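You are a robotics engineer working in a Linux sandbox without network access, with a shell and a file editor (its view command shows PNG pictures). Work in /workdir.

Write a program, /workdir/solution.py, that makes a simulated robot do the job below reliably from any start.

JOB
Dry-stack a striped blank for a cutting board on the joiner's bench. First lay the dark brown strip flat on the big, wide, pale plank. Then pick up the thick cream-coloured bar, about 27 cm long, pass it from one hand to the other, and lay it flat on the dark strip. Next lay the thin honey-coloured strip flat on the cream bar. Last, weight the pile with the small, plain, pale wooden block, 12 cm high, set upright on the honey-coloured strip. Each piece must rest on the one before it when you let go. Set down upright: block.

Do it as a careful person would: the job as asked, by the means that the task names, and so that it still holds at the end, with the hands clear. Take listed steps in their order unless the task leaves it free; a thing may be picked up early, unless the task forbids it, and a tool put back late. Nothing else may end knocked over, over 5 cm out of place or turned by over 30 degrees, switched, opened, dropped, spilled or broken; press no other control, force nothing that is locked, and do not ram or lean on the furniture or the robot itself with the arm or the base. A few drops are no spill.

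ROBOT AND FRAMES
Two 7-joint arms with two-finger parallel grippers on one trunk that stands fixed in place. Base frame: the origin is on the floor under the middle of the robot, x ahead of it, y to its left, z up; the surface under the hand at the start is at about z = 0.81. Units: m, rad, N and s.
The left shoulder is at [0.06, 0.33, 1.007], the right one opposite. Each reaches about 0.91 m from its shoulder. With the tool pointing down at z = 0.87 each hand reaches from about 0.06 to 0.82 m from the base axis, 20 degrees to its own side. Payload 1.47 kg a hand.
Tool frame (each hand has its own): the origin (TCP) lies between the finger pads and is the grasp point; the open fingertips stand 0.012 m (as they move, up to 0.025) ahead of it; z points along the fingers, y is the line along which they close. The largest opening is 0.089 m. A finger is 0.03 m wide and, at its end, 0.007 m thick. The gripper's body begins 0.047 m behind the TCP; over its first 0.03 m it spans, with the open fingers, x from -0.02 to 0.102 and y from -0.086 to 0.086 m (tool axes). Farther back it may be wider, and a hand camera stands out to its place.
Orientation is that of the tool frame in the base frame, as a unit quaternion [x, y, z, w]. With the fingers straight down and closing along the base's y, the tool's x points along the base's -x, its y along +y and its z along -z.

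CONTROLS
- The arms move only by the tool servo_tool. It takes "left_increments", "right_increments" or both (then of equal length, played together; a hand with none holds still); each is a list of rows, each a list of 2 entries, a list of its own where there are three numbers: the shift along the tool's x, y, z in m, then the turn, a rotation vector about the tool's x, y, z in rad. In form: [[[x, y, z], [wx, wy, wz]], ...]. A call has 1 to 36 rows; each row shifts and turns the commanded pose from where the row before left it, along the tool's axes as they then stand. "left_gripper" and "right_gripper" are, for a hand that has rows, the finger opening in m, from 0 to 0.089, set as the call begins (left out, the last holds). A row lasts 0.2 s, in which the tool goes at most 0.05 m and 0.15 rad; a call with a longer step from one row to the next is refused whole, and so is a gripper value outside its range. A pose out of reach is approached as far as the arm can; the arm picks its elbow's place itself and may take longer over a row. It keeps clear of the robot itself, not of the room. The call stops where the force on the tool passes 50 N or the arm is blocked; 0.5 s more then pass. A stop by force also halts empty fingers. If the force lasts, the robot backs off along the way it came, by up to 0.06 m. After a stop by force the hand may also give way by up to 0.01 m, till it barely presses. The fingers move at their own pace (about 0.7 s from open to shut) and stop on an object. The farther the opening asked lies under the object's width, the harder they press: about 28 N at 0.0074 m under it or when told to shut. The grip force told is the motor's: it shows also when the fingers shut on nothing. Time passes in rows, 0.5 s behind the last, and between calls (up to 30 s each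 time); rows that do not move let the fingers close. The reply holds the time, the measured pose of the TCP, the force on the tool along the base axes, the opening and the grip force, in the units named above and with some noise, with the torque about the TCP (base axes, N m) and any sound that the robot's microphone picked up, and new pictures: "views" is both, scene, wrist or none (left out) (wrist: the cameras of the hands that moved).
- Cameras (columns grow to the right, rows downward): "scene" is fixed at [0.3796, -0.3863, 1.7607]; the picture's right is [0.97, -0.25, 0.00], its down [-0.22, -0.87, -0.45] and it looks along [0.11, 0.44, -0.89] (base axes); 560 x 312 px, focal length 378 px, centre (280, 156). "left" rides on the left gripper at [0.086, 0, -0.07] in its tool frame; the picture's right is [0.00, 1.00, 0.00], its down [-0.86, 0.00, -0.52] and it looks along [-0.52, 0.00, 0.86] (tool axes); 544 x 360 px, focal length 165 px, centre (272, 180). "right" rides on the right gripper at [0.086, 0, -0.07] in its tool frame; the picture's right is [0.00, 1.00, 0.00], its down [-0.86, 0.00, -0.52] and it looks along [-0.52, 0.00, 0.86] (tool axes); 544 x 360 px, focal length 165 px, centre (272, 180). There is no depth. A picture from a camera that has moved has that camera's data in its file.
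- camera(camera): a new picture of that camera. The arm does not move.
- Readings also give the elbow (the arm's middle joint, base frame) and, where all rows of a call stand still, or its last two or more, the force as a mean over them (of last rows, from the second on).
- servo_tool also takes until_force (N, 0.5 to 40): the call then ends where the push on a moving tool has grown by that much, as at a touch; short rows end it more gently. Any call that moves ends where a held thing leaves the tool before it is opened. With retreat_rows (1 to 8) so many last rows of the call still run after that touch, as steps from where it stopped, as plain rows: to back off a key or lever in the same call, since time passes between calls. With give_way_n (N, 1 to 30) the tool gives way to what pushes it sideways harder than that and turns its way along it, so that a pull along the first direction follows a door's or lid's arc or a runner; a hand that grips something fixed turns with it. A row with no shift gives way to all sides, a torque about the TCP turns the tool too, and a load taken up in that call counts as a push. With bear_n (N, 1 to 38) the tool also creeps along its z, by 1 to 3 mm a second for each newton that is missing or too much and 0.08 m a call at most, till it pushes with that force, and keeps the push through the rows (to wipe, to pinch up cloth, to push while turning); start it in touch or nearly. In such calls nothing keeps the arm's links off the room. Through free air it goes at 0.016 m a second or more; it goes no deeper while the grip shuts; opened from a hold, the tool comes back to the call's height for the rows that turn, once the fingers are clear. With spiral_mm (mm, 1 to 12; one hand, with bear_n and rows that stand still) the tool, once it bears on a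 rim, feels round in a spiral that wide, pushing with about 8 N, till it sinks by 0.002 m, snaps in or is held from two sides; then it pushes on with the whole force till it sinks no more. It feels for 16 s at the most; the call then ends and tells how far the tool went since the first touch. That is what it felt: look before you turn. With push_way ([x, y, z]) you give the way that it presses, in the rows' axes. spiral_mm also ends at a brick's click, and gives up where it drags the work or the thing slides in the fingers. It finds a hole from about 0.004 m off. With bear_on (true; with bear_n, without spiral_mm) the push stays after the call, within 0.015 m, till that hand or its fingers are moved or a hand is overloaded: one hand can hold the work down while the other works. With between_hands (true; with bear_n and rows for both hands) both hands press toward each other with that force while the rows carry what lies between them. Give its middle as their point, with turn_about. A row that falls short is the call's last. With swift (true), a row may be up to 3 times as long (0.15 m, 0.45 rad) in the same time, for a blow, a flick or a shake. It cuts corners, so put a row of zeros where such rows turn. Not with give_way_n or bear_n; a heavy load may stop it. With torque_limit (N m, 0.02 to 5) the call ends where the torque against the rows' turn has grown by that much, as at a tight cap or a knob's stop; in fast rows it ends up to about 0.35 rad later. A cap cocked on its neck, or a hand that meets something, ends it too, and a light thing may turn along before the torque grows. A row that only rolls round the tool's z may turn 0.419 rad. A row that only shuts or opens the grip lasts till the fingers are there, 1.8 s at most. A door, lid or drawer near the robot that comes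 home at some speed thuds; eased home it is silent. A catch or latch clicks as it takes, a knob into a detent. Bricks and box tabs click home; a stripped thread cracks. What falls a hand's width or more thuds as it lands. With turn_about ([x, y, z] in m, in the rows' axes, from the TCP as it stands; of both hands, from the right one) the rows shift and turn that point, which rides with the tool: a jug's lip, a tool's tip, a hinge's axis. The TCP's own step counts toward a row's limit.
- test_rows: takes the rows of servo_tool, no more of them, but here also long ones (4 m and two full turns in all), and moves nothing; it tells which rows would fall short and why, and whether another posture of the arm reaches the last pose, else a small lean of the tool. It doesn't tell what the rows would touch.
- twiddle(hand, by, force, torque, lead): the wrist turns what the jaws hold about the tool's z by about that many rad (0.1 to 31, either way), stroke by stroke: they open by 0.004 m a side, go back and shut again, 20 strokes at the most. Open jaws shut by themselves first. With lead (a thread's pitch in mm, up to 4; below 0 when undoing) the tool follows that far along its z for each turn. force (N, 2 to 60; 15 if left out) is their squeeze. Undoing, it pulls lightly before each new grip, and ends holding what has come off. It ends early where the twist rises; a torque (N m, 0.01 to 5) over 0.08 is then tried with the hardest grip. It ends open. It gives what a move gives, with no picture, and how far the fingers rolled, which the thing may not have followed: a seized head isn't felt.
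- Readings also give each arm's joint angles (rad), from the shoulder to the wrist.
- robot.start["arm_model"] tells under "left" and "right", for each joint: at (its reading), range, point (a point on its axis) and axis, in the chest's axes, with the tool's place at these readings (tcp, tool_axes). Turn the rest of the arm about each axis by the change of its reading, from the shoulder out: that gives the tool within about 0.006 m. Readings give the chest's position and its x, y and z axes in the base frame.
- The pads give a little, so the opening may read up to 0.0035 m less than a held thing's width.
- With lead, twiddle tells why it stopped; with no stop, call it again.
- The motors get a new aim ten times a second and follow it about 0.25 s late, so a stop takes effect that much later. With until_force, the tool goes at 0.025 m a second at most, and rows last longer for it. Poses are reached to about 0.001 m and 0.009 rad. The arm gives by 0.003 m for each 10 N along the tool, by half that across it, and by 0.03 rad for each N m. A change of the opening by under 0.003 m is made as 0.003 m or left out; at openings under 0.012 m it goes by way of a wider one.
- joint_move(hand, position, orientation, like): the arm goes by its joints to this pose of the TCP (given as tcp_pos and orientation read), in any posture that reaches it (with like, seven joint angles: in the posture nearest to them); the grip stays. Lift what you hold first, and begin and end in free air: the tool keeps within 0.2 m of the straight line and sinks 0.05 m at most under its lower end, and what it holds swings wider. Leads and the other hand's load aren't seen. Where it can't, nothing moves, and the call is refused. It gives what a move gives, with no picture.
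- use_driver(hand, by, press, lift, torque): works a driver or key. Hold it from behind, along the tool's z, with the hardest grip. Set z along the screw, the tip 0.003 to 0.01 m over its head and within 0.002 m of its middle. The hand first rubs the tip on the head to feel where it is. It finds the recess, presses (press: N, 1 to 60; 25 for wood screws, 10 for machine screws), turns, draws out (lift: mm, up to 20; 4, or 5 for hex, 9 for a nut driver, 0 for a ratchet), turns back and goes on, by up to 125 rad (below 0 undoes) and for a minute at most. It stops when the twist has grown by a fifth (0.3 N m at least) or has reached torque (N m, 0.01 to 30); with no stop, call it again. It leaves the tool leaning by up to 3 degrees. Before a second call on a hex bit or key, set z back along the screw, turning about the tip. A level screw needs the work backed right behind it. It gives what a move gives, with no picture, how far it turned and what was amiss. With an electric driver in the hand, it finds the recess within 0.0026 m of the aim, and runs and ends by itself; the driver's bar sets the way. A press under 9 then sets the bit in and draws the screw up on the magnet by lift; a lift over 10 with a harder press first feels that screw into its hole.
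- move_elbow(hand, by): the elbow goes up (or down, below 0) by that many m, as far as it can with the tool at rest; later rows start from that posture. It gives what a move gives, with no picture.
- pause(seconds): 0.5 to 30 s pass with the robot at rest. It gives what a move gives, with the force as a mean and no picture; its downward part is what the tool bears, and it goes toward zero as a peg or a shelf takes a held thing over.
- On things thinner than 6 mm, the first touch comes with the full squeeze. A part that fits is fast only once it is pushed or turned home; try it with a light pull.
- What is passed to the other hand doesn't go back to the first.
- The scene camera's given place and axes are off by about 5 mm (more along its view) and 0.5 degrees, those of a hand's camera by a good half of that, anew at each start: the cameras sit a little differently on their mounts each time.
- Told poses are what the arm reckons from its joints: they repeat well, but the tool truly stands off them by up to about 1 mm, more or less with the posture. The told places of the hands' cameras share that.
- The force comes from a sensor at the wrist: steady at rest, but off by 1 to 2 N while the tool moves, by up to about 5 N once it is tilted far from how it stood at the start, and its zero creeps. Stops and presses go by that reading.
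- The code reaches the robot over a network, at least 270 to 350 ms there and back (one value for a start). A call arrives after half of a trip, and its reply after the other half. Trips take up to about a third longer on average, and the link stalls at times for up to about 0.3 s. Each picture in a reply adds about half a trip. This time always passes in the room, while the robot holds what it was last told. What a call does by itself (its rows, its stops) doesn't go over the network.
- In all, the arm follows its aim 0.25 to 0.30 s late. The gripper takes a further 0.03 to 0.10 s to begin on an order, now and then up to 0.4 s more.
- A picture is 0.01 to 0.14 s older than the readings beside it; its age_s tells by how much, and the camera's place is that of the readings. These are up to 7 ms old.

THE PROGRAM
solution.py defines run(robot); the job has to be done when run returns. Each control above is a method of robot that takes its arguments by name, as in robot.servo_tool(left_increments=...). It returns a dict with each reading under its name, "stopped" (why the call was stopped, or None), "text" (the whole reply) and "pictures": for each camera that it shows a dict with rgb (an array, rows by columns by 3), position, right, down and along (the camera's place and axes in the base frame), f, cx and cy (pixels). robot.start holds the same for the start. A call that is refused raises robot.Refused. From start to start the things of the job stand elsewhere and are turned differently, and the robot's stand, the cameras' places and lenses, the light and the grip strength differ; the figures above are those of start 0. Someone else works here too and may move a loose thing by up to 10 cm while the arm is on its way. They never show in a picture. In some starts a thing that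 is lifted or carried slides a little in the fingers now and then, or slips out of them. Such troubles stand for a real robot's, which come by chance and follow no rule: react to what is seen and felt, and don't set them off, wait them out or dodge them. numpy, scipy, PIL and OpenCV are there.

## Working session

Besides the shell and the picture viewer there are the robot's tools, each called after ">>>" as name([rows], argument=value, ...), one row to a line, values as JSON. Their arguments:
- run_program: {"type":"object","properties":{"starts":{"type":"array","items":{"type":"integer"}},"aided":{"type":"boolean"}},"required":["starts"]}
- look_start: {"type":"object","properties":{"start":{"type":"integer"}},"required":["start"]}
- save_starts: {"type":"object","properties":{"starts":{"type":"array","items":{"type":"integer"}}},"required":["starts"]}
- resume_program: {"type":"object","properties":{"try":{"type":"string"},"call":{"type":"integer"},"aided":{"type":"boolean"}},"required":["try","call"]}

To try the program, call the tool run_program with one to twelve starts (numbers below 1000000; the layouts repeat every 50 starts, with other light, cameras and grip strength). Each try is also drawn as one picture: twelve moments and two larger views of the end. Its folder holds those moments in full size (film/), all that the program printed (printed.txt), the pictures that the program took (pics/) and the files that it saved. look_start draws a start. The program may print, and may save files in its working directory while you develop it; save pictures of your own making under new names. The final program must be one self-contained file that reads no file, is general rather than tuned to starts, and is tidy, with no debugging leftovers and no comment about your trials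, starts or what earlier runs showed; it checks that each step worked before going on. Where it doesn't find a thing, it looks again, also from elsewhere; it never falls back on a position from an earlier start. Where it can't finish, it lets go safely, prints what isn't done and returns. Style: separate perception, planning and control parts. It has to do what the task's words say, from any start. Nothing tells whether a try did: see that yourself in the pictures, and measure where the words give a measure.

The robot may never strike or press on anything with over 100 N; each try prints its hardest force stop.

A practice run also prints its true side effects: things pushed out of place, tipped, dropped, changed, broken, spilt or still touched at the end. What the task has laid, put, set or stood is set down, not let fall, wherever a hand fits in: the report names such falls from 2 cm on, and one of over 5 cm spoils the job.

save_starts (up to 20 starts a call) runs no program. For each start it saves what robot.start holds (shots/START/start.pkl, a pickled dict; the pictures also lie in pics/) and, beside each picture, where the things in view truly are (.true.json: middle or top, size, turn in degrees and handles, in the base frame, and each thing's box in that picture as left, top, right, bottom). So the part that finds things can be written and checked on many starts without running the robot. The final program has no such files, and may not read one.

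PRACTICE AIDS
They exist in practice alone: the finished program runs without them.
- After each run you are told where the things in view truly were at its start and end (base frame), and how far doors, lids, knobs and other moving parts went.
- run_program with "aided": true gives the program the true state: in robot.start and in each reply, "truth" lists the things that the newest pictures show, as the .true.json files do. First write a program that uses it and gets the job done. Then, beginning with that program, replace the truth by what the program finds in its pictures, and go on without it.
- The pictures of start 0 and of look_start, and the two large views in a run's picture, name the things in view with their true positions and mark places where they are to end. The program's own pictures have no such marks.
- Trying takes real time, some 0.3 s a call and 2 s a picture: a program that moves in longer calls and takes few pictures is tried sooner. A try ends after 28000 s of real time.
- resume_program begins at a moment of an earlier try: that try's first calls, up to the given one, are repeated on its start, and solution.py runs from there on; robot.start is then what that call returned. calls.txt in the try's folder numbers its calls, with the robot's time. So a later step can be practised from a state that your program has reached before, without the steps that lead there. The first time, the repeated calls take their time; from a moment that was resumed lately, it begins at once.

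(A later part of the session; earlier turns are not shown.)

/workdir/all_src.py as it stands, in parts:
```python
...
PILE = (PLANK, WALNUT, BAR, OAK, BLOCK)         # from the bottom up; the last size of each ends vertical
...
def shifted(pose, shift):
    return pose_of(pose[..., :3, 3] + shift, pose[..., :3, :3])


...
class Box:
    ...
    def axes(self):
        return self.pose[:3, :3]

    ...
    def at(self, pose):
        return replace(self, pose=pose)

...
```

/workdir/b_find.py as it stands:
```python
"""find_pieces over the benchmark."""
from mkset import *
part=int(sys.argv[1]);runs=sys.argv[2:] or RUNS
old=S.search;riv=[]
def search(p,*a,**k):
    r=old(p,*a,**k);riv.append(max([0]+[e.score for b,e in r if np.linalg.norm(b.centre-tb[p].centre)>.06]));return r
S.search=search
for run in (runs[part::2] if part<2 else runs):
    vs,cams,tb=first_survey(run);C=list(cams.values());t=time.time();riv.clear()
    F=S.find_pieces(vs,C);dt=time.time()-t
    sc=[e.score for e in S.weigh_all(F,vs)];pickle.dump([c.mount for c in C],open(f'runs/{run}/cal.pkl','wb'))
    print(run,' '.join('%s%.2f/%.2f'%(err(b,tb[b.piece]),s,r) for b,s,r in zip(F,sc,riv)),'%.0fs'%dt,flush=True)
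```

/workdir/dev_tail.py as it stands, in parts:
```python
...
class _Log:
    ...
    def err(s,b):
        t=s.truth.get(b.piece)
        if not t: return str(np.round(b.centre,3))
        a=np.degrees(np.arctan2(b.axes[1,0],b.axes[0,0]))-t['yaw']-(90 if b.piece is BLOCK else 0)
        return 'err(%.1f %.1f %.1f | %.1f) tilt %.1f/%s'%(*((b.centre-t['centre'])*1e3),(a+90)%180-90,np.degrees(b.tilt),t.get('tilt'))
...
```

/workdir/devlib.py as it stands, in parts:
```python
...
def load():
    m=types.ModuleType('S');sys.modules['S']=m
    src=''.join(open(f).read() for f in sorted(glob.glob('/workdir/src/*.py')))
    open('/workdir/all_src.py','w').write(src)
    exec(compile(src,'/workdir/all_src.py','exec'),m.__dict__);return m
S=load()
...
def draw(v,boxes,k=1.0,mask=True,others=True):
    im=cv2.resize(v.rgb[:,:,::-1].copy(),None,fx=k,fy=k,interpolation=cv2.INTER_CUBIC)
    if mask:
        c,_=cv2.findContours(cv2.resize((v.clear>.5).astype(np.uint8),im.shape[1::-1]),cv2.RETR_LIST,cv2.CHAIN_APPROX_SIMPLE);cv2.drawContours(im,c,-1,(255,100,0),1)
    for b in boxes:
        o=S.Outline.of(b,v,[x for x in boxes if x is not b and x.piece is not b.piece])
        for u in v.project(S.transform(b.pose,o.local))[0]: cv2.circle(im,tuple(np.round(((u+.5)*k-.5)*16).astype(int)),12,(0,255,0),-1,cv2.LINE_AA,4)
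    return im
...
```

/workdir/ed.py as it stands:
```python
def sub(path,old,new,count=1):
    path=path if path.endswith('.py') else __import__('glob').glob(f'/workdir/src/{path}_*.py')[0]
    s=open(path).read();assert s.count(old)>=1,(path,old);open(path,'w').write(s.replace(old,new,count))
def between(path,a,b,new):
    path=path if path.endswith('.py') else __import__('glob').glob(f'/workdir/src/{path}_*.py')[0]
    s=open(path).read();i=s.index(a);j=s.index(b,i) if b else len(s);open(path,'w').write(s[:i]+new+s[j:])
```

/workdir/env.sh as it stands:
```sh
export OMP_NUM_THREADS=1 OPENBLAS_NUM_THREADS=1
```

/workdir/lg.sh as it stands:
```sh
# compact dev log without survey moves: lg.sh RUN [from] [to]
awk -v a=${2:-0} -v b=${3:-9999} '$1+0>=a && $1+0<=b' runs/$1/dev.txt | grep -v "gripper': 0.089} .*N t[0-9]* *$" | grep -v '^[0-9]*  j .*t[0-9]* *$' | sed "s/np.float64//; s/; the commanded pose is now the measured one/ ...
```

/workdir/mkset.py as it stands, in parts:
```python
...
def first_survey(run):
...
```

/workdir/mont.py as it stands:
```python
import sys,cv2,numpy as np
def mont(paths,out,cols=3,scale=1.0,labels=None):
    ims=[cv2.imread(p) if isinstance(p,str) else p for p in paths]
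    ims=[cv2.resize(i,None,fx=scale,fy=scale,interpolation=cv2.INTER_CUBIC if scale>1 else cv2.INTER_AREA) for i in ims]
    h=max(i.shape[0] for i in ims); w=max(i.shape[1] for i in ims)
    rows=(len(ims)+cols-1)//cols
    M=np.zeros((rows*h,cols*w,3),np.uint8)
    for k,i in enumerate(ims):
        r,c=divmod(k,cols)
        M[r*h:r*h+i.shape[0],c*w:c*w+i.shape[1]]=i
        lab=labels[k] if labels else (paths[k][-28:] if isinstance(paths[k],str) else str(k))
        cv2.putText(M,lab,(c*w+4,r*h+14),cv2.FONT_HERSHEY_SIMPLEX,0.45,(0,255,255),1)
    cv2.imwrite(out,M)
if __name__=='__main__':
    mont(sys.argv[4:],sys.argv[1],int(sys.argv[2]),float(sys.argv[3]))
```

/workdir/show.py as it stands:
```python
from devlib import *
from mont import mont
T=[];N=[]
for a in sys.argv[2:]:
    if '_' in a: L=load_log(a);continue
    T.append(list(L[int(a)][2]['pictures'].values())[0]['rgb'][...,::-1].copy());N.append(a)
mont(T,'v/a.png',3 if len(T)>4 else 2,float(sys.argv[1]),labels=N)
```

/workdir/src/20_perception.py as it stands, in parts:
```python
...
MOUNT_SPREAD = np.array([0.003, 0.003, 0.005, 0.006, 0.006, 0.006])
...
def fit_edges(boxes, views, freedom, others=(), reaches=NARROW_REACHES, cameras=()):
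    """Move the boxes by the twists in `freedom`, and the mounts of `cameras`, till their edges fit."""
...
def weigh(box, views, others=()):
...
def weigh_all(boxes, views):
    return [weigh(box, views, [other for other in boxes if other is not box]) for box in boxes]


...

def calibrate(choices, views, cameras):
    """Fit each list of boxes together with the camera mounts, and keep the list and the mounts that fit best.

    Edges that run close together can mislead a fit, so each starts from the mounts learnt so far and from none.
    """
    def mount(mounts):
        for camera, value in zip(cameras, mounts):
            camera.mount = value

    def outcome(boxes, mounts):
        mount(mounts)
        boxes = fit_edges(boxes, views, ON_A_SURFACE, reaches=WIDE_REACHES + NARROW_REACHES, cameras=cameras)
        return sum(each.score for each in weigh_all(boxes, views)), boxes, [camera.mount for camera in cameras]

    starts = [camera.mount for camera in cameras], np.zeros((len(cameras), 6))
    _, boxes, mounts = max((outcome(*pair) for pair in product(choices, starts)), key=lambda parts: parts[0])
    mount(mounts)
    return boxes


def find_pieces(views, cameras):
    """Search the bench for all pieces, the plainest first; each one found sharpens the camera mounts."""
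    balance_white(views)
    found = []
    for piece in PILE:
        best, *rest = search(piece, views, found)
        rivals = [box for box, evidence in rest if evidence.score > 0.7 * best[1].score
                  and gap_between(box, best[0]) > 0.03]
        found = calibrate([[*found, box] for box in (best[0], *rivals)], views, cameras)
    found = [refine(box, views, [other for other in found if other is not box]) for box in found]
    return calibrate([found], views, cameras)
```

```bash
cd /workdir && . ./env.sh && cat > x_hop.py <<'E'
from mkset import *
for run in sys.argv[1:]:
    vs,cams,tb=first_survey(run);C=list(cams.values());M=pickle.load(open(f'runs/{run}/cal.pkl','rb'))
    for c,m in zip(C,M): c.mount=m
    F=S.fit_edges([tb[p] for p in S.PILE],vs,S.ON_A_SURFACE);rng=np.random.default_rng(0)
    print(run,'base %.3f'%np.mean([e.score for e in S.weigh_all(F,vs)]),[(m*1e3).round().astype(int).tolist() for m in M])
    for k in range(8):
        for c in C: c.mount=rng.normal(size=6)*S.MOUNT_SPREAD*.6
        G=S.fit_edges(F,vs,S.ON_A_SURFACE,reaches=S.WIDE_REACHES+S.NARROW_REACHES,cameras=C)
        print('    %.3f'%np.mean([e.score for e in S.weigh_all(G,vs)]),err(G[2],tb[S.BAR]),err(G[4],tb[S.BLOCK]),[(c.mount*1e3).round().astype(int).tolist() for c in C],flush=True)
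E
(python3 x_hop.py 014_start13 011_start30 016_start33 > v/f0.txt & python3 x_hop.py 011_start14 014_start15 014_start8 > v/f1.txt; wait); cat v/f0.txt v/f1.txt; head -30 runs/016_start32/dev.txt | grep -v ' \. \| j '; sh lg.sh 016_start32 20 70
```

```text
014_start13 base 0.500 [[5, -2, 4, -5, -4, -3], [2, 0, 3, 6, 1, -5]]
    0.547 (  1.6  -1.0  0.1) ( -0.2   1.2  0.9) [[4, -3, 4, 1, -3, -7], [2, -1, 3, 2, 0, -12]]
    0.468 (  1.0  -0.4  0.1) ( -0.4   0.0  1.5) [[7, -1, -2, -2, -17, -9], [1, 1, 4, 6, 2, -9]]
    0.500 (  1.8   0.6 -0.1) (  1.4   0.7  2.5) [[5, -1, 3, -6, -4, -2], [2, 0, 4, 6, 1, -4]]
    0.560 (  1.5  -0.9  0.1) ( -0.2   1.1  0.9) [[4, -3, 4, 1, -3, -7], [2, 0, 3, 3, 1, -11]]
    0.501 (  1.8   0.5 -0.1) (  1.4   0.7  2.5) [[5, -1, 3, -5, -4, -1], [2, 0, 4, 6, 1, -4]]
    0.547 (  1.6  -0.9  0.1) ( -0.2   1.1  0.9) [[4, -3, 4, 1, -3, -7], [2, 0, 3, 3, 1, -11]]
    0.499 (  2.3  -2.2  0.0) ( -1.0   1.8 -0.3) [[3, -2, 4, 3, -2, -10], [4, -2, -1, -12, -8, -17]]
    0.547 (  1.6  -0.9  0.1) ( -0.2   1.1  0.9) [[4, -3, 4, 1, -3, -7], [2, 0, 3, 3, 1, -11]]
011_start30 base 0.519 [[0, -1, 2, -2, 2, 1], [0, -2, 0, 5, 2, -5]]
    0.519 (  2.0   2.0  0.1) (  0.6   2.3  0.4) [[0, -1, 2, -2, 2, 1], [0, -2, 0, 5, 2, -5]]
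    0.519 (  2.0   2.0  0.1) (  0.6   2.2  0.4) [[0, 0, 1, 0, 1, 1], [0, -2, 0, 5, 2, -5]]
    0.519 (  2.0   2.0  0.1) (  0.6   2.3  0.4) [[0, -1, 2, -2, 2, 1], [0, -2, 0, 5, 2, -5]]
    0.519 (  2.0   2.0  0.1) (  0.6   2.3  0.4) [[0, -1, 2, -2, 2, 1], [0, -2, 0, 5, 2, -5]]
    0.519 (  2.0   2.0  0.1) (  0.6   2.3  0.4) [[0, -1, 2, -2, 2, 1], [0, -2, 0, 5, 2, -5]]
    0.519 (  2.0   2.0  0.1) (  0.6   2.3  0.4) [[0, -1, 2, -2, 1, 1], [0, -2, 0, 5, 2, -5]]
    0.496 (  2.7  -0.1  0.4) ( -0.1   3.5  0.4) [[-1, -1, 1, -2, 3, -1], [3, 1, -2, 6, -9, -13]]
    0.519 (  2.0   2.0  0.1) (  0.6   2.3  0.4) [[0, -1, 2, -2, 2, 1], [0, -2, 0, 5, 2, -5]]
016_start33 base 0.512 [[-2, 1, 0, 1, -1, 1], [0, 2, 0, 4, 1, 8]]
    0.512 ( -0.5   1.7  0.0) ( -0.6   0.6  1.6) [[-2, 1, 0, 1, -1, 1], [0, 2, 0, 4, 1, 8]]
    0.512 ( -0.5   1.7  0.0) ( -0.6   0.6  1.6) [[-2, 1, 0, 1, -1, 1], [0, 2, 0, 4, 1, 8]]
    0.512 ( -0.5   1.7  0.0) ( -0.6   0.6  1.6) [[-2, 1, 0, 1, -1, 1], [0, 2, 0, 4, 1, 8]]
    0.512 ( -0.5   1.7  0.0) ( -0.6   0.6  1.6) [[-2, 1, 0, 1, -1, 1], [0, 2, 0, 4, 1, 8]]
    0.512 ( -0.5   1.7  0.0) ( -0.6   0.6  1.6) [[-2, 1, 0, 1, -1, 1], [0, 2, 0, 4, 1, 8]]
    0.512 ( -0.5   1.7  0.0) ( -0.6   0.6  1.6) [[-2, 1, 0, 1, -1, 1], [0, 2, 0, 4, 1, 8]]
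    0.511 ( -0.6   1.8  0.0) ( -0.5   0.7  1.6) [[-2, 0, 0, 0, 0, 2], [0, 2, 0, 5, 1, 8]]
    0.512 ( -0.5   1.7  0.0) ( -0.6   0.6  1.6) [[-2, 1, 0, 1, -1, 1], [0, 2, 0, 4, 1, 8]]
011_start14 base 0.483 [[5, 0, 1, 5, 1, -2], [-1, 3, -3, 6, 4, 1]]
    0.483 ( -0.6  -0.9  0.1) (  0.1  -0.5  0.1) [[5, 0, 1, 5, 1, -2], [-1, 3, -3, 6, 4, 1]]
    0.474 ( -0.7  -0.9 -0.0) (  0.4  -0.2  0.0) [[4, 1, 0, 7, 1, -3], [-1, 3, -3, 6, 4, 1]]
    0.483 ( -0.6  -0.9  0.1) (  0.1  -0.5  0.1) [[5, 0, 1, 5, 1, -2], [-1, 3, -3, 6, 4, 1]]
    0.483 ( -0.6  -0.9  0.1) (  0.1  -0.4  0.1) [[4, 0, 1, 5, 1, -2], [-1, 3, -3, 6, 4, 1]]
    0.483 ( -0.6  -0.9  0.1) (  0.1  -0.5  0.1) [[5, 0, 1, 5, 1, -2], [-1, 3, -3, 6, 4, 1]]
    0.483 ( -0.6  -0.9  0.1) (  0.1  -0.5  0.1) [[5, 0, 1, 5, 1, -2], [-1, 3, -3, 6, 4, 1]]
    0.483 ( -0.6  -0.9  0.1) (  0.1  -0.5  0.1) [[5, 0, 1, 5, 1, -2], [-1, 3, -3, 6, 4, 1]]
    0.483 ( -0.6  -0.9  0.1) (  0.1  -0.4  0.1) [[4, 0, 1, 5, 1, -2], [-1, 3, -3, 6, 4, 1]]
014_start15 base 0.513 [[3, 2, 1, 9, -1, -2], [-1, 3, -2, 3, 1, -3]]
    0.513 ( -0.6  -0.6  0.1) ( -1.2  -0.4  0.6) [[3, 2, 1, 9, -1, -2], [-1, 3, -2, 3, 1, -3]]
    0.513 ( -0.6  -0.6  0.1) ( -1.2  -0.4  0.6) [[3, 2, 1, 9, -1, -2], [-1, 3, -2, 3, 1, -3]]
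    0.513 ( -0.6  -0.6  0.1) ( -1.2  -0.4  0.6) [[3, 2, 1, 9, -1, -2], [-1, 3, -2, 3, 1, -3]]
    0.513 ( -0.6  -0.6  0.1) ( -1.2  -0.4  0.6) [[3, 2, 1, 9, -1, -2], [-1, 3, -2, 3, 1, -3]]
    0.513 ( -0.6  -0.6  0.1) ( -1.2  -0.4  0.6) [[3, 2, 1, 9, -1, -2], [-1, 3, -2, 3, 1, -3]]
    0.513 ( -0.6  -0.6  0.1) ( -1.2  -0.4  0.6) [[3, 2, 1, 9, -1, -2], [-1, 3, -2, 3, 1, -3]]
    0.513 ( -0.6  -0.6  0.1) ( -1.2  -0.4  0.6) [[3, 2, 1, 9, -1, -2], [-1, 3, -2, 3, 1, -3]]
    0.513 ( -0.6  -0.6  0.1) ( -1.2  -0.4  0.6) [[3, 2, 1, 9, -1, -2], [-1, 3, -2, 3, 1, -3]]
014_start8 base 0.526 [[0, 1, -1, -3, 0, -1], [1, 4, -6, 0, -3, 0]]
    0.526 (  1.2   0.5  0.0) (  0.0   1.4  1.6) [[0, 1, -1, -3, 0, -1], [1, 4, -6, 0, -3, 0]]
    0.526 (  1.2   0.5  0.0) (  0.0   1.4  1.6) [[0, 1, -1, -3, 0, -1], [1, 4, -6, 0, -3, 0]]
    0.526 (  1.2   0.5  0.0) (  0.0   1.4  1.6) [[0, 1, -1, -3, 0, -1], [1, 4, -6, 0, -3, 0]]
    0.526 (  1.2   0.5  0.0) (  0.0   1.4  1.6) [[0, 1, -1, -3, 0, -1], [1, 4, -6, 0, -3, 0]]
    0.526 (  1.2   0.5  0.0) (  0.0   1.4  1.6) [[0, 1, -1, -3, 0, 0], [1, 4, -6, 0, -3, 0]]
    0.526 (  1.2   0.5  0.0) (  0.0   1.4  1.6) [[0, 1, -1, -3, 0, -1], [1, 4, -6, 0, -3, 0]]
    0.526 (  1.3   0.5  0.0) (  0.0   1.4  1.6) [[0, 1, -1, -3, 0, -1], [1, 4, -6, 0, -3, 0]]
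    0.526 (  1.2   0.5  0.0) (  0.0   1.4  1.6) [[0, 1, -1, -3, 0, 0], [1, 4, -6, 0, -3, 0]]
28 find_pieces err(0.0 -0.1 0.0 | 0.1) tilt 0.0/0 e0.65 t0.95 s0.97 =0.65; err(24.2 0.5 0.0 | -0.2) tilt 0.0/0 e0.53 t0.87 s1.00 =0.53; err(0.0 0.2 0.0 | -0.0) tilt 0.0/0 e0.62 t0.94 s1.00 =0.62; err(-0.5 0.1 0.0 | 0.0) tilt 0.0/0 e0.53 t0.91 s1.00 =0.53; err(-0.2 -0.6 0.0 | -0.1) tilt 0.0/0 e0.53 t0.94 s1.00 =0.53 [17.2s]
28 bench_front 0.288 [0.1s]
28 plan_pick dark strip right 1.5 w50+13 off+0 lean0 cam- [3.8s]
28 plan_pick dark strip left 1.5 None [2.3s]
30 relocate dark strip 1v moved 0.9 err(23.4 0.2 0.0 | -0.1) tilt 0.0/0 e0.48 t0.85 s1.00 =0.48 [0.1s]
33 nudge dark strip moved 0.3 err(23.2 0.2 0.0 | -0.2) tilt 0.0/0 e0.56 t0.64 s0.84 =0.52 [0.0s]
38 check_grip right err(23.5 -0.2 -1.7 | -0.2) tilt 0.0/0 e0.57 t0.50 s0.43 =0.42 [0.0s]
28 find_pieces err(0.0 -0.1 0.0 | 0.1) e0.65 t0.95 s0.97 =0.65; err(24.2 0.5 0.0 | -0.2) tilt 0.0/0 e0.53 t0.87 s1.00 =0.53; err(0.0 0.2 0.0 | -0.0) tilt 0.0/0 e0.62 t0.94 s1.00 =0.62; err(-
28 bench_front 0.288 [0.1s]
28 plan_pick dark strip right 1.5 w50+13 off+0 lean0 cam- [3.8s]
28 plan_pick dark strip left 1.5 None [2.3s]
29 . r 11 [ 0.424 -0.109 0.955] F [-0.1 0. 0.5] op 0.0889 0N t86 
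30 relocate dark strip 1v moved 0.9 err(23.4 0.2 0.0 | -0.1) e0.48 t0.85 s1.00 =0.48 [0.1s]
31 . r 1 {g: 0.063} [ 0.424 -0.109 0.955] F [-0.3 0. 0.1] op 0.0627 0N t88 
32 . r 8 [ 0.424 -0.109 0.89 ] F [-0.2 -0.2 0.2] op 0.0627 0N t91 
33 nudge dark strip moved 0.3 err(23.2 0.2 0.0 | -0.2) e0.56 t0.64 s0.84 =0.52 [0.0s]
34 . r 3 [ 0.423 -0.11 0.885] F [-0.2 -0.1 0.2] op 0.0627 0N t93 
35 . r 15 {'until_force': 5.0} [ 0.423 -0.11 0.836] F [-0.3 -0.2 0. ] op 0.0627 0N t97 
36 . r 1 {g: 0.035} [ 0.423 -0.11 0.836] F [-0.1 0.2 0. ] op 0.0502 28N t98 
37 . r 7 [ 0.422 -0.111 0.861] F [-0.2 -0.1 -1.2] op 0.0502 28N t100 
38 check_grip right err(23.5 -0.2 -1.7 | -0.2) e0.57 t0.50 s0.43 =0.42 [0.0s]
38 plan_put 0.6 [0.4s]
39 . r 20 [0.457 0.179 0.886] F [-0.1 0. -1. ] op 0.0502 28N t106 
41 check_grip right err(-0.8 -22.8 -1.1 | 0.4) tilt 0.2/0 e0.41 t0.72 s0.55 =0.41 [0.1s]
41 nudge plank moved 0.8 err(-0.3 0.3 0.0 | 0.2) e0.70 t0.94 s0.53 =0.70 [0.1s]
42 . r 9 [0.378 0.181 0.875] F [ 0.1 -0.2 -1.2] op 0.0502 28N t110 
43 check_grip right err(-0.5 -23.5 -1.7 | 0.2) tilt 0.1/0 e0.73 t0.72 s0.46 =0.70 [0.0s]
44 . r 3 [0.378 0.181 0.876] F [-0.1 -0.1 -1.2] op 0.0502 27N t113 
45 . r 27 {'until_force': 5.0} [0.378 0.18 0.856] F [0.2 0.6 0.5] op 0.0502 28N t118 stopped in row 22 (right hand): TOUCH; the commanded pose now lies on the row's line, as far along as the
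46 . r 1 {g: 0.063} [0.379 0.181 0.856] F [-0.1 0.2 -0.1] op 0.0631 0N t119 
47 . r 13 [0.377 0.18 0.976] F [ 0. 0. -0.2] op 0.0631 0N t123 
52 relocate plank 3v moved 1.1 err(-0.9 0.5 0.0 | 0.0) e0.68 t0.93 s0.77 =0.68 [0.2s]
52 relocate dark strip 3v moved 23.9 err(-0.2 0.3 0.0 | 0.3) e0.57 t0.93 s0.92 =0.57 [0.1s]
52 ## The dark strip is laid.
52 plan_pick cream bar right 1.8 w60+29 off-35 lean24 camU [1.1s]
52 plan_pick cream bar left 1.8 None [0.8s]
53 . r 24 [ 0.336 -0.288 1.088] F [ 0.1 -0.2 -0.2] op 0.0889 0N t139 
54 . r 24 [ 0.316 -0.21 0.947] F [-0.3 0.2 -0.3] op 0.0889 0N t144 
55 relocate cream bar 1v moved 0.4 err(-0.4 0.3 0.0 | -0.1) e0.68 t0.88 s1.00 =0.68 [0.1s]
57 . r 8 [ 0.328 -0.21 0.917] F [-0.2 0.6 0. ] op 0.0889 0N t148 
58 . r 5 [ 0.317 -0.209 0.947] F [-0.3 0.6 -0.2] op 0.0889 0N t150 
58 ## Setback: the right hand fell short of its goal.
```

```bash
cd /workdir && . ./env.sh && cat > x_32.py <<'E'
from mkset import *
from mont import mont
from t_close import parts
run='016_start32';vs,cams,tb=first_survey(run);C=list(cams.values())
for c,m in zip(C,pickle.load(open(f'runs/{run}/cal.pkl','rb'))): c.mount=m
b=tb[S.WALNUT];oth=[x for x in tb.values() if x is not b];print(b.centre,b.axes[:,0])
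for d in np.arange(-.03,.04,.004):
    g=b.at(S.shifted(b.pose,d*b.axes[:,0]*np.sign(b.axes[0,0])));e=S.weigh(g,vs,oth);print('%.3f %.3f'%(d,e.score),end=' | ')
g=b.at(S.shifted(b.pose,.024*b.axes[:,0]*np.sign(b.axes[0,0])))
mont([draw(v,[b,g],1.3) for v in vs[6:]],'v/a.png',3,1.0)
E
python3 x_32.py
```

```text
[ 0.4   -0.11   0.817] [1. 0. 0.]
-0.030 0.402 | -0.026 0.406 | -0.022 0.411 | -0.018 0.416 | -0.014 0.416 | -0.010 0.418 | -0.006 0.416 | -0.002 0.518 | 0.002 0.464 | 0.006 0.468 | 0.010 0.420 | 0.014 0.420 | 0.018 0.449 | 0.022 0.495 | 0.026 0.489 | 0.030 0.416 | 0.034 0.439 | 0.038 0.412 | 
```

View /workdir/v/a.png

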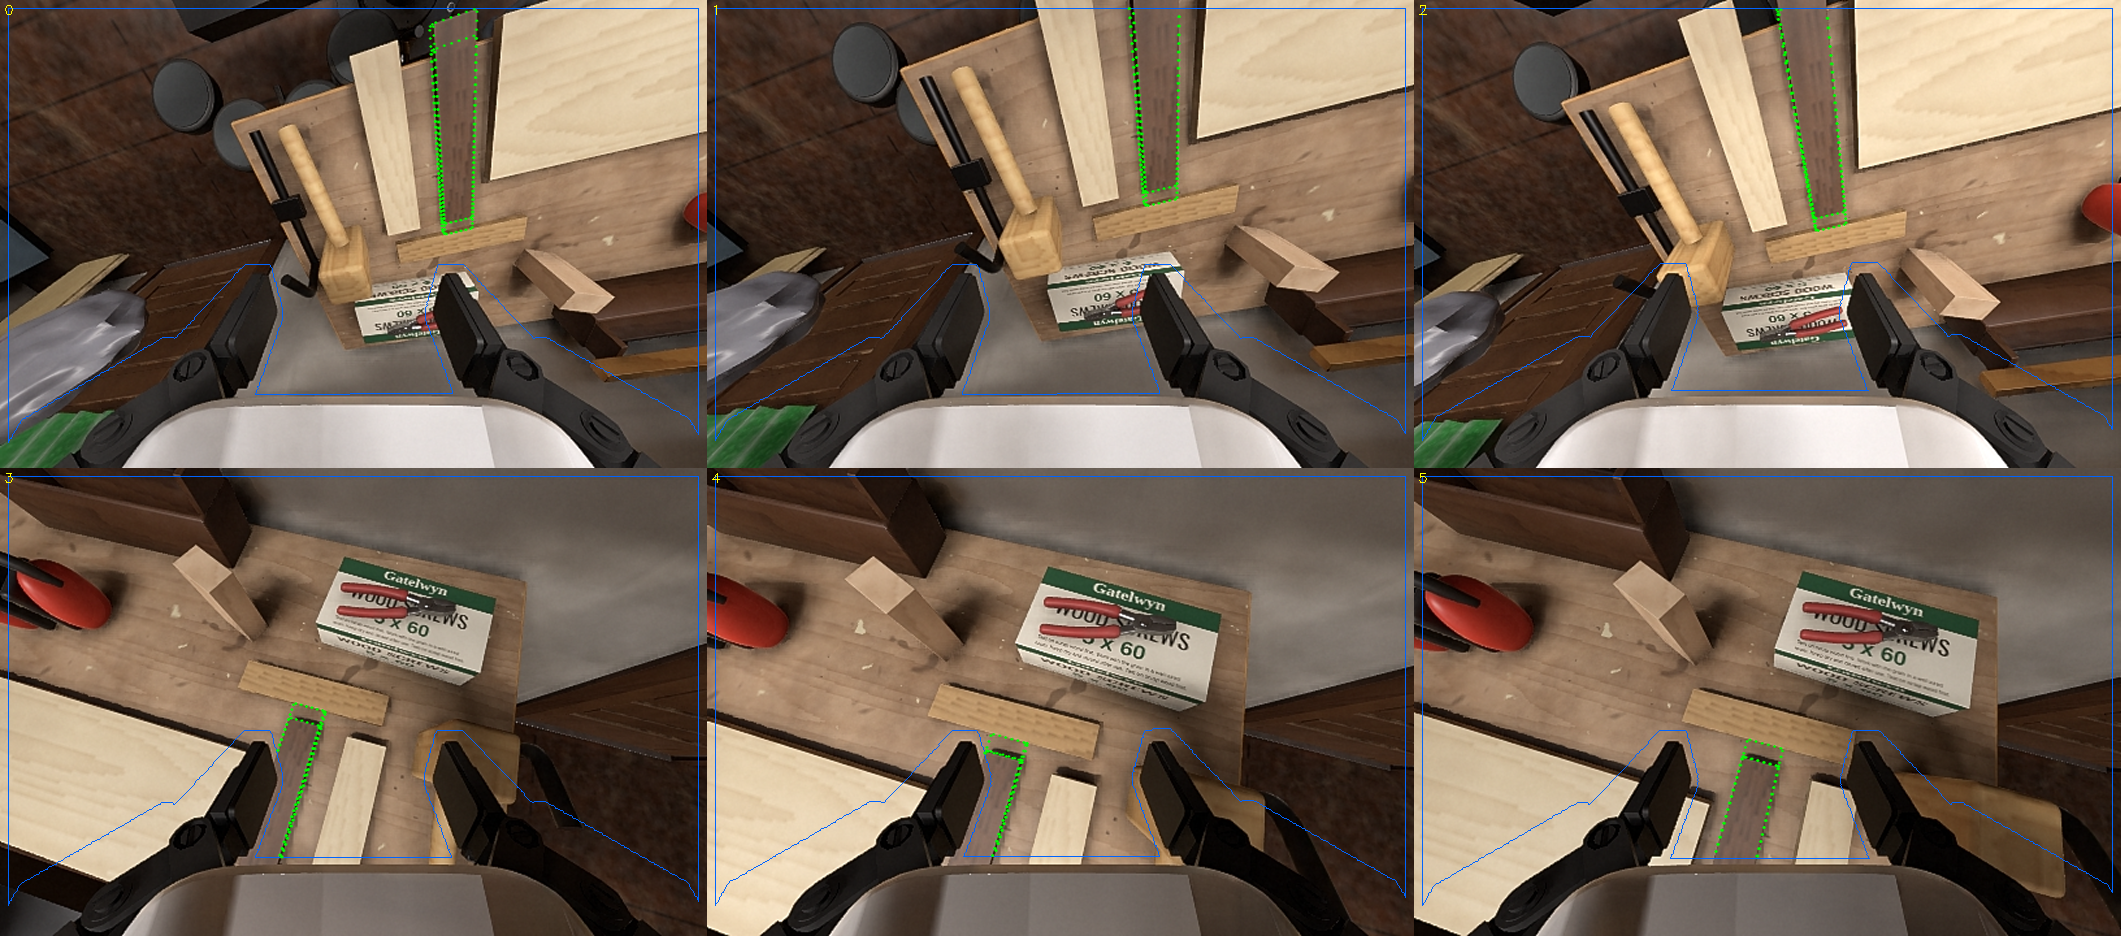

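```bash
cd /workdir && . ./env.sh && python3 - <<'E'
from ed import *
sub('20','def calibrate(choices, views, cameras):','def calibrate(choices, views, cameras, rng):')
sub('20','so each starts from the mounts learnt so far and from none.','so each starts from the mounts learnt so far and from guesses.')
sub('20','''    starts = [camera.mount for camera in cameras], np.zeros((len(cameras), 6))
''','''    starts = [[camera.mount for camera in cameras], *(0.5 * MOUNT_SPREAD * rng.normal(size=(2, len(cameras), 6)))]
''')
sub('20','''    found = []
    for piece in PILE:
        best,''','''    found, rng = [], np.random.default_rng(0)
    for piece in PILE:
        best,''')
sub('20','(best[0], *rivals)], views, cameras)','(best[0], *rivals)], views, cameras, rng)')
sub('20','calibrate([found], views, cameras)','calibrate([found], views, cameras, rng)')
E
(python3 b_find.py 0 > v/f0.txt & python3 b_find.py 1 > v/f1.txt; wait); sort v/f0.txt v/f1.txt > v/find_new2.txt; diff <(cut -c1-145 v/find_new.txt| sed 's/([^)]*)//g; s/\/0...//g') <(cut -c1-145 v/find_new2.txt| sed 's/([^)]*)//g; s/\/0...//g') | grep '^[<>]' | sort -k2,2 -s; grep 'start13\|start103\|start10 ' v/find_new2.txt
```

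```text
Still running in the background as job /tmp/bash_jobs.1000/6169d4835464 (pid 8152).
```

```bash
cd /workdir && . ./env.sh && python3 - <<'E'
import pickle,numpy as np
L=pickle.load(open('runs/016_start32/log.pkl','rb'))
for i in (54,57,58): print(i,L[i][2]['text'][:1500],'\n')
print(L[0][2]['arm_model']['right']['range'])
E
grep -l "fell short" runs/*/dev.txt; grep -h -B2 "fell short" runs/01*/dev.txt | cut -c1-200
```

```text
54 time_s: 144.5
left_tcp_pos: [0.3598, 0.5604, 1.1004]
left_orientation: [-0.5, 0.866, -0.001, 0.002]
left_contact_force: [-0.4, -0.2, 0.1]
left_ft_torque: [0.03, -0.06, 0.0]
left_opening: 0.0889
left_grasp_force: 0.0
left_joint angles: [0.658, -0.695, -0.892, 1.963, -0.524, 1.644, -2.241]
left_elbow: [-0.043, 0.462, 1.2531]
right_tcp_pos: [0.3161, -0.2097, 0.9471]
right_orientation: [-0.002, 0.978, -0.001, 0.208]
right_contact_force: [-0.3, 0.2, -0.3]
right_ft_torque: [-0.02, -0.06, -0.01]
right_opening: 0.0889
right_grasp_force: 0.0
right_joint angles: [-0.497, -1.628, 0.892, 2.883, 1.04, 1.386, 2.845]
right_elbow: [-0.1791, -0.154, 1.0229]
right joints allow a turn about the tool's z of: [0.349, -6.283]
chest position: [0.0, -0.0, 1.007]
chest axes: [[1.0, 0.0, 0.0], [0.0, 1.0, 0.0], [0.0, 0.0, 1.0]] 

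57 time_s: 148.2
left_tcp_pos: [0.3599, 0.5604, 1.1004]
left_orientation: [-0.5, 0.866, -0.001, 0.002]
left_contact_force: [-0.1, -0.2, 0.0]
left_ft_torque: [0.02, -0.02, 0.0]
left_opening: 0.0889
left_grasp_force: 0.1
left_joint angles: [0.658, -0.695, -0.892, 1.963, -0.524, 1.644, -2.241]
left_elbow: [-0.043, 0.462, 1.2531]
right_tcp_pos: [0.3285, -0.2103, 0.9172]
right_orientation: [0.001, 0.978, -0.001, 0.208]
right_contact_force: [-0.2, 0.6, 0.0]
right_ft_torque: [-0.08, -0.04, -0.04]
right_opening: 0.0889
right_grasp_force: 0.1
right_joint angles: [-0.485, -1.576, 1.025, 2.918, 1.157, 1.29, 2.84]
right_elbow: [-0.178, -0.1529, 1.0328]
right hand out of reach, approached as far as the arm can: row 5 (row 5: the arm would meet the robot's body; short by 0.011 m and 0.0 rad)
right joints allow a turn about the tool's z of: [0.0, -6.283]
chest position: [0.0, -0.0, 1.007]
chest axes: [[1.0, 0.0, 0.0], [0.0, 1.0, 0.0], [0.0, 0.0, 1.0]] 

58 time_s: 150.1
left_tcp_pos: [0.3599, 0.5604, 1.1004]
left_orientation: [-0.5, 0.866, -0.001, 0.002]
left_contact_force: [-0.2, 0.3, -0.1]
left_ft_torque: [-0.03, -0.04, 0.0]
left_opening: 0.0889
left_grasp_force: 0.1
left_joint angles: [0.658, -0.695, -0.89, 1.963, -0.524, 1.644, -2.241]
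left_elbow: [-0.043, 0.462, 1.2531]
right_tcp_pos: [0.3166, -0.2091, 0.9472]
right_orientation: [-0.004, 0.978, 0.001, 0.209]
right_contact_force: [-0.3, 0.6, -0.2]
right_ft_torque: [-0.09, -0.05, -0.05]
right_opening: 0.0889
right_grasp_force: 0.1
right_joint angles: [-0.476, -1.604, 0.888, 2.887, 1.028, 1.358, 2.857]
right_elbow: [-0.1819, -0.1591, 1.03]
right joints allow a turn about the tool's z of: [0.349, -6.283]
chest position: [0.0, -0.0, 1.007]
chest axes: [[1.0, 0.0, 0.0], [0.0, 1.0, 0.0], [0.0, 0.0, 1.0]] 

[[-3.05433, 3.05433], [-2.02458, 2.05949], [-3.05433, 3.05433], [-0.05236, 3.15905], [-3.05433, 3.05433], [-1.65806, 3.10669], [-3.05433, 3.05433]]
runs/008_start14/dev.txt
runs/008_start9/dev.txt
runs/011_start30/dev.txt
runs/012_start38/dev.txt
runs/014_start17/dev.txt
runs/016_start32/dev.txt
136  . r 1 {'right_gripper': 0.053} [0.409 0.168 0.968] F [0.2 0.2 0.6] op 0.0536 0N t358  
137  . r 13  [0.316 0.168 0.991] F [0.3 0.3 0.5] op 0.0536 0N t361  
137 ## Setback: the right hand fell short of its goal.
--
99  . r 19 {'bear_n': 10.0, 'push_way': [-0.8183831871634641, -0.0005042410272110276, 0.5746726935475157]} [ 0.685 -0.131  0.851] F [ 1.8 -2.7 10.1] op 0.0204 0N t252  
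100  . r 6  [ 0.683 -0.13   0.884] F [ 0.7 -1.   0.7] op 0.0204 0N t254  
100 ## Setback: the right hand fell short of its goal.
--
250 ## Setback: the left hand was stopped: stopped in row 29 (left hand): the force on the tool passed its limit at 70 N (the readings are from after the stop); the commanded pose is now the measured 
251  . l 23 {'left_gripper': 0.089} [0.366 0.562 1.1  ] F [-0.4  0.1  0.5] op 0.0889 0N t649  
251 ## Setback while letting go: the left hand fell short of its goal.
--
57  . r 8  [ 0.328 -0.21   0.917] F [-0.2  0.6  0. ] op 0.0889 0N t148  
58  . r 5  [ 0.317 -0.209  0.947] F [-0.3  0.6 -0.2] op 0.0889 0N t150  
58 ## Setback: the right hand fell short of its goal.
```

```bash
cd /workdir && . ./env.sh && sh lg.sh 016_start17 150 330 | grep -v '^[0-9]* \. ' | head -60; python3 show.py 1.2 016_start17 $(python3 - <<'E'
import pickle
L=pickle.load(open('runs/016_start17/log.pkl','rb'))
print(*[i for i,(n,k,r) in enumerate(L) if n=='camera' and i<=207][-12:])
E
)
```

```text
151 check_grip right err(0.2 -0.4 8.0 | 0.5) tilt 3.0/1 e0.63 t0.45 s0.39 =0.42 [0.0s]
151 nudge cream bar moved 0.9 err(-0.9 0.1 0.0 | 0.3) e0.36 t0.72 s0.43 =0.34 [0.0s]
153 check_grip right err(1.0 -1.1 3.6 | 1.1) tilt 1.5/4 e0.71 t0.38 s0.41 =0.44 [0.0s]
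162 relocate plank 3v moved 2.4 err(-1.9 -0.1 0.0 | 0.0) e0.65 t0.93 s0.63 =0.65 [0.2s]
162 relocate honey strip 3v moved 1.6 err(-0.1 -0.8 0.0 | 0.5) e0.66 t0.67 s0.79 =0.65 [0.2s]
162 ## The honey strip is laid.
162 plan_pick block left 1.3 w40+34 off+2 lean15 camT [1.5s]
162 plan_pick block right 1.3 None [0.5s]
164 relocate block 1v moved 2.3 err(-0.3 -1.1 0.0 | -0.0) e0.51 t0.85 s1.00 =0.51 [0.0s]
167 nudge block moved 0.4 err(-0.4 -0.8 0.0 | 0.3) e0.50 t0.51 s1.00 =0.41 [0.0s]
172 check_grip left err(-0.7 -1.0 0.3 | 0.3) e0.52 t0.06 s0.03 =0.10 [0.1s]
172 plan_put 0.6 [0.2s]
175 FAULT block [0.44 0.17 0.985]
175 ## Setback: injected slip.
207 relocate plank 12v moved 2.8 err(0.8 -0.1 0.0 | 0.3) e0.61 t0.86 s0.92 =0.61 [0.8s]
207 relocate block 12v moved 1.3 err(31.4 4.2 -3.0 | 1.4) tilt 0.0/25 e0.14 t0.50 s1.00 =0.11 [1.4s]
207 find_fallen block err(-61.6 4.3 28.8 | -1.1) tilt 82.4/25 e0.30 t0.59 s1.00 =0.26 [38.2s]
207 find_fallen block err(-77.2 534.9 -23.0 | -81.8) tilt 0.0/25 e0.28 t0.86 s0.53 =0.28 [80.5s]
207 ## Setback: the block was not found.
239 relocate plank 12v moved 0.5 err(0.4 0.1 0.0 | 0.3) e0.60 t0.87 s0.96 =0.60 [1.0s]
239 relocate block 12v moved 2.8 err(30.0 6.7 -3.0 | 2.7) tilt 0.0/25 e0.13 t0.69 s1.00 =0.13 [1.9s]
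239 find_fallen block err(64.9 88.0 -28.0 | -0.0) tilt 90.0/25 e0.19 t0.67 s1.00 =0.19 [41.9s]
239 find_fallen block err(-74.3 538.4 -63.0 | -84.5) tilt 90.0/25 e0.24 t0.87 s1.00 =0.24 [52.9s]
239 ## Setback: the block was not found.
271 relocate plank 12v moved 0.8 err(0.9 -0.5 0.0 | 0.3) e0.59 t0.84 s1.00 =0.59 [0.8s]
271 relocate block 12v moved 2.8 err(31.4 2.6 -3.0 | 0.5) tilt 0.0/25 e0.11 t0.50 s1.00 =0.09 [1.3s]
271 find_fallen block err(151.3 242.8 -63.0 | -4.7) tilt 90.0/25 e0.23 t0.66 s1.00 =0.22 [35.6s]
271 find_fallen block err(-82.7 539.7 -63.0 | -79.7) tilt 90.0/25 e0.33 t0.89 s0.83 =0.33 [55.4s]
271 ## Setback: the block was not found.
303 relocate plank 12v moved 0.5 err(0.9 -0.1 0.0 | 0.3) e0.61 t0.85 s0.92 =0.61 [0.7s]
303 relocate block 12v moved 2.7 err(30.5 3.0 -3.0 | 1.1) tilt 0.0/25 e0.15 t0.48 s1.00 =0.11 [1.5s]
303 find_fallen block err(-60.9 7.5 28.3 | 0.3) tilt 81.9/25 e0.26 t0.61 s1.00 =0.24 [38.2s]
303 find_fallen block err(-77.4 538.0 -63.0 | -81.9) tilt 90.0/25 e0.29 t0.85 s1.00 =0.29 [70.3s]
303 ## Setback: the block was not found.
```

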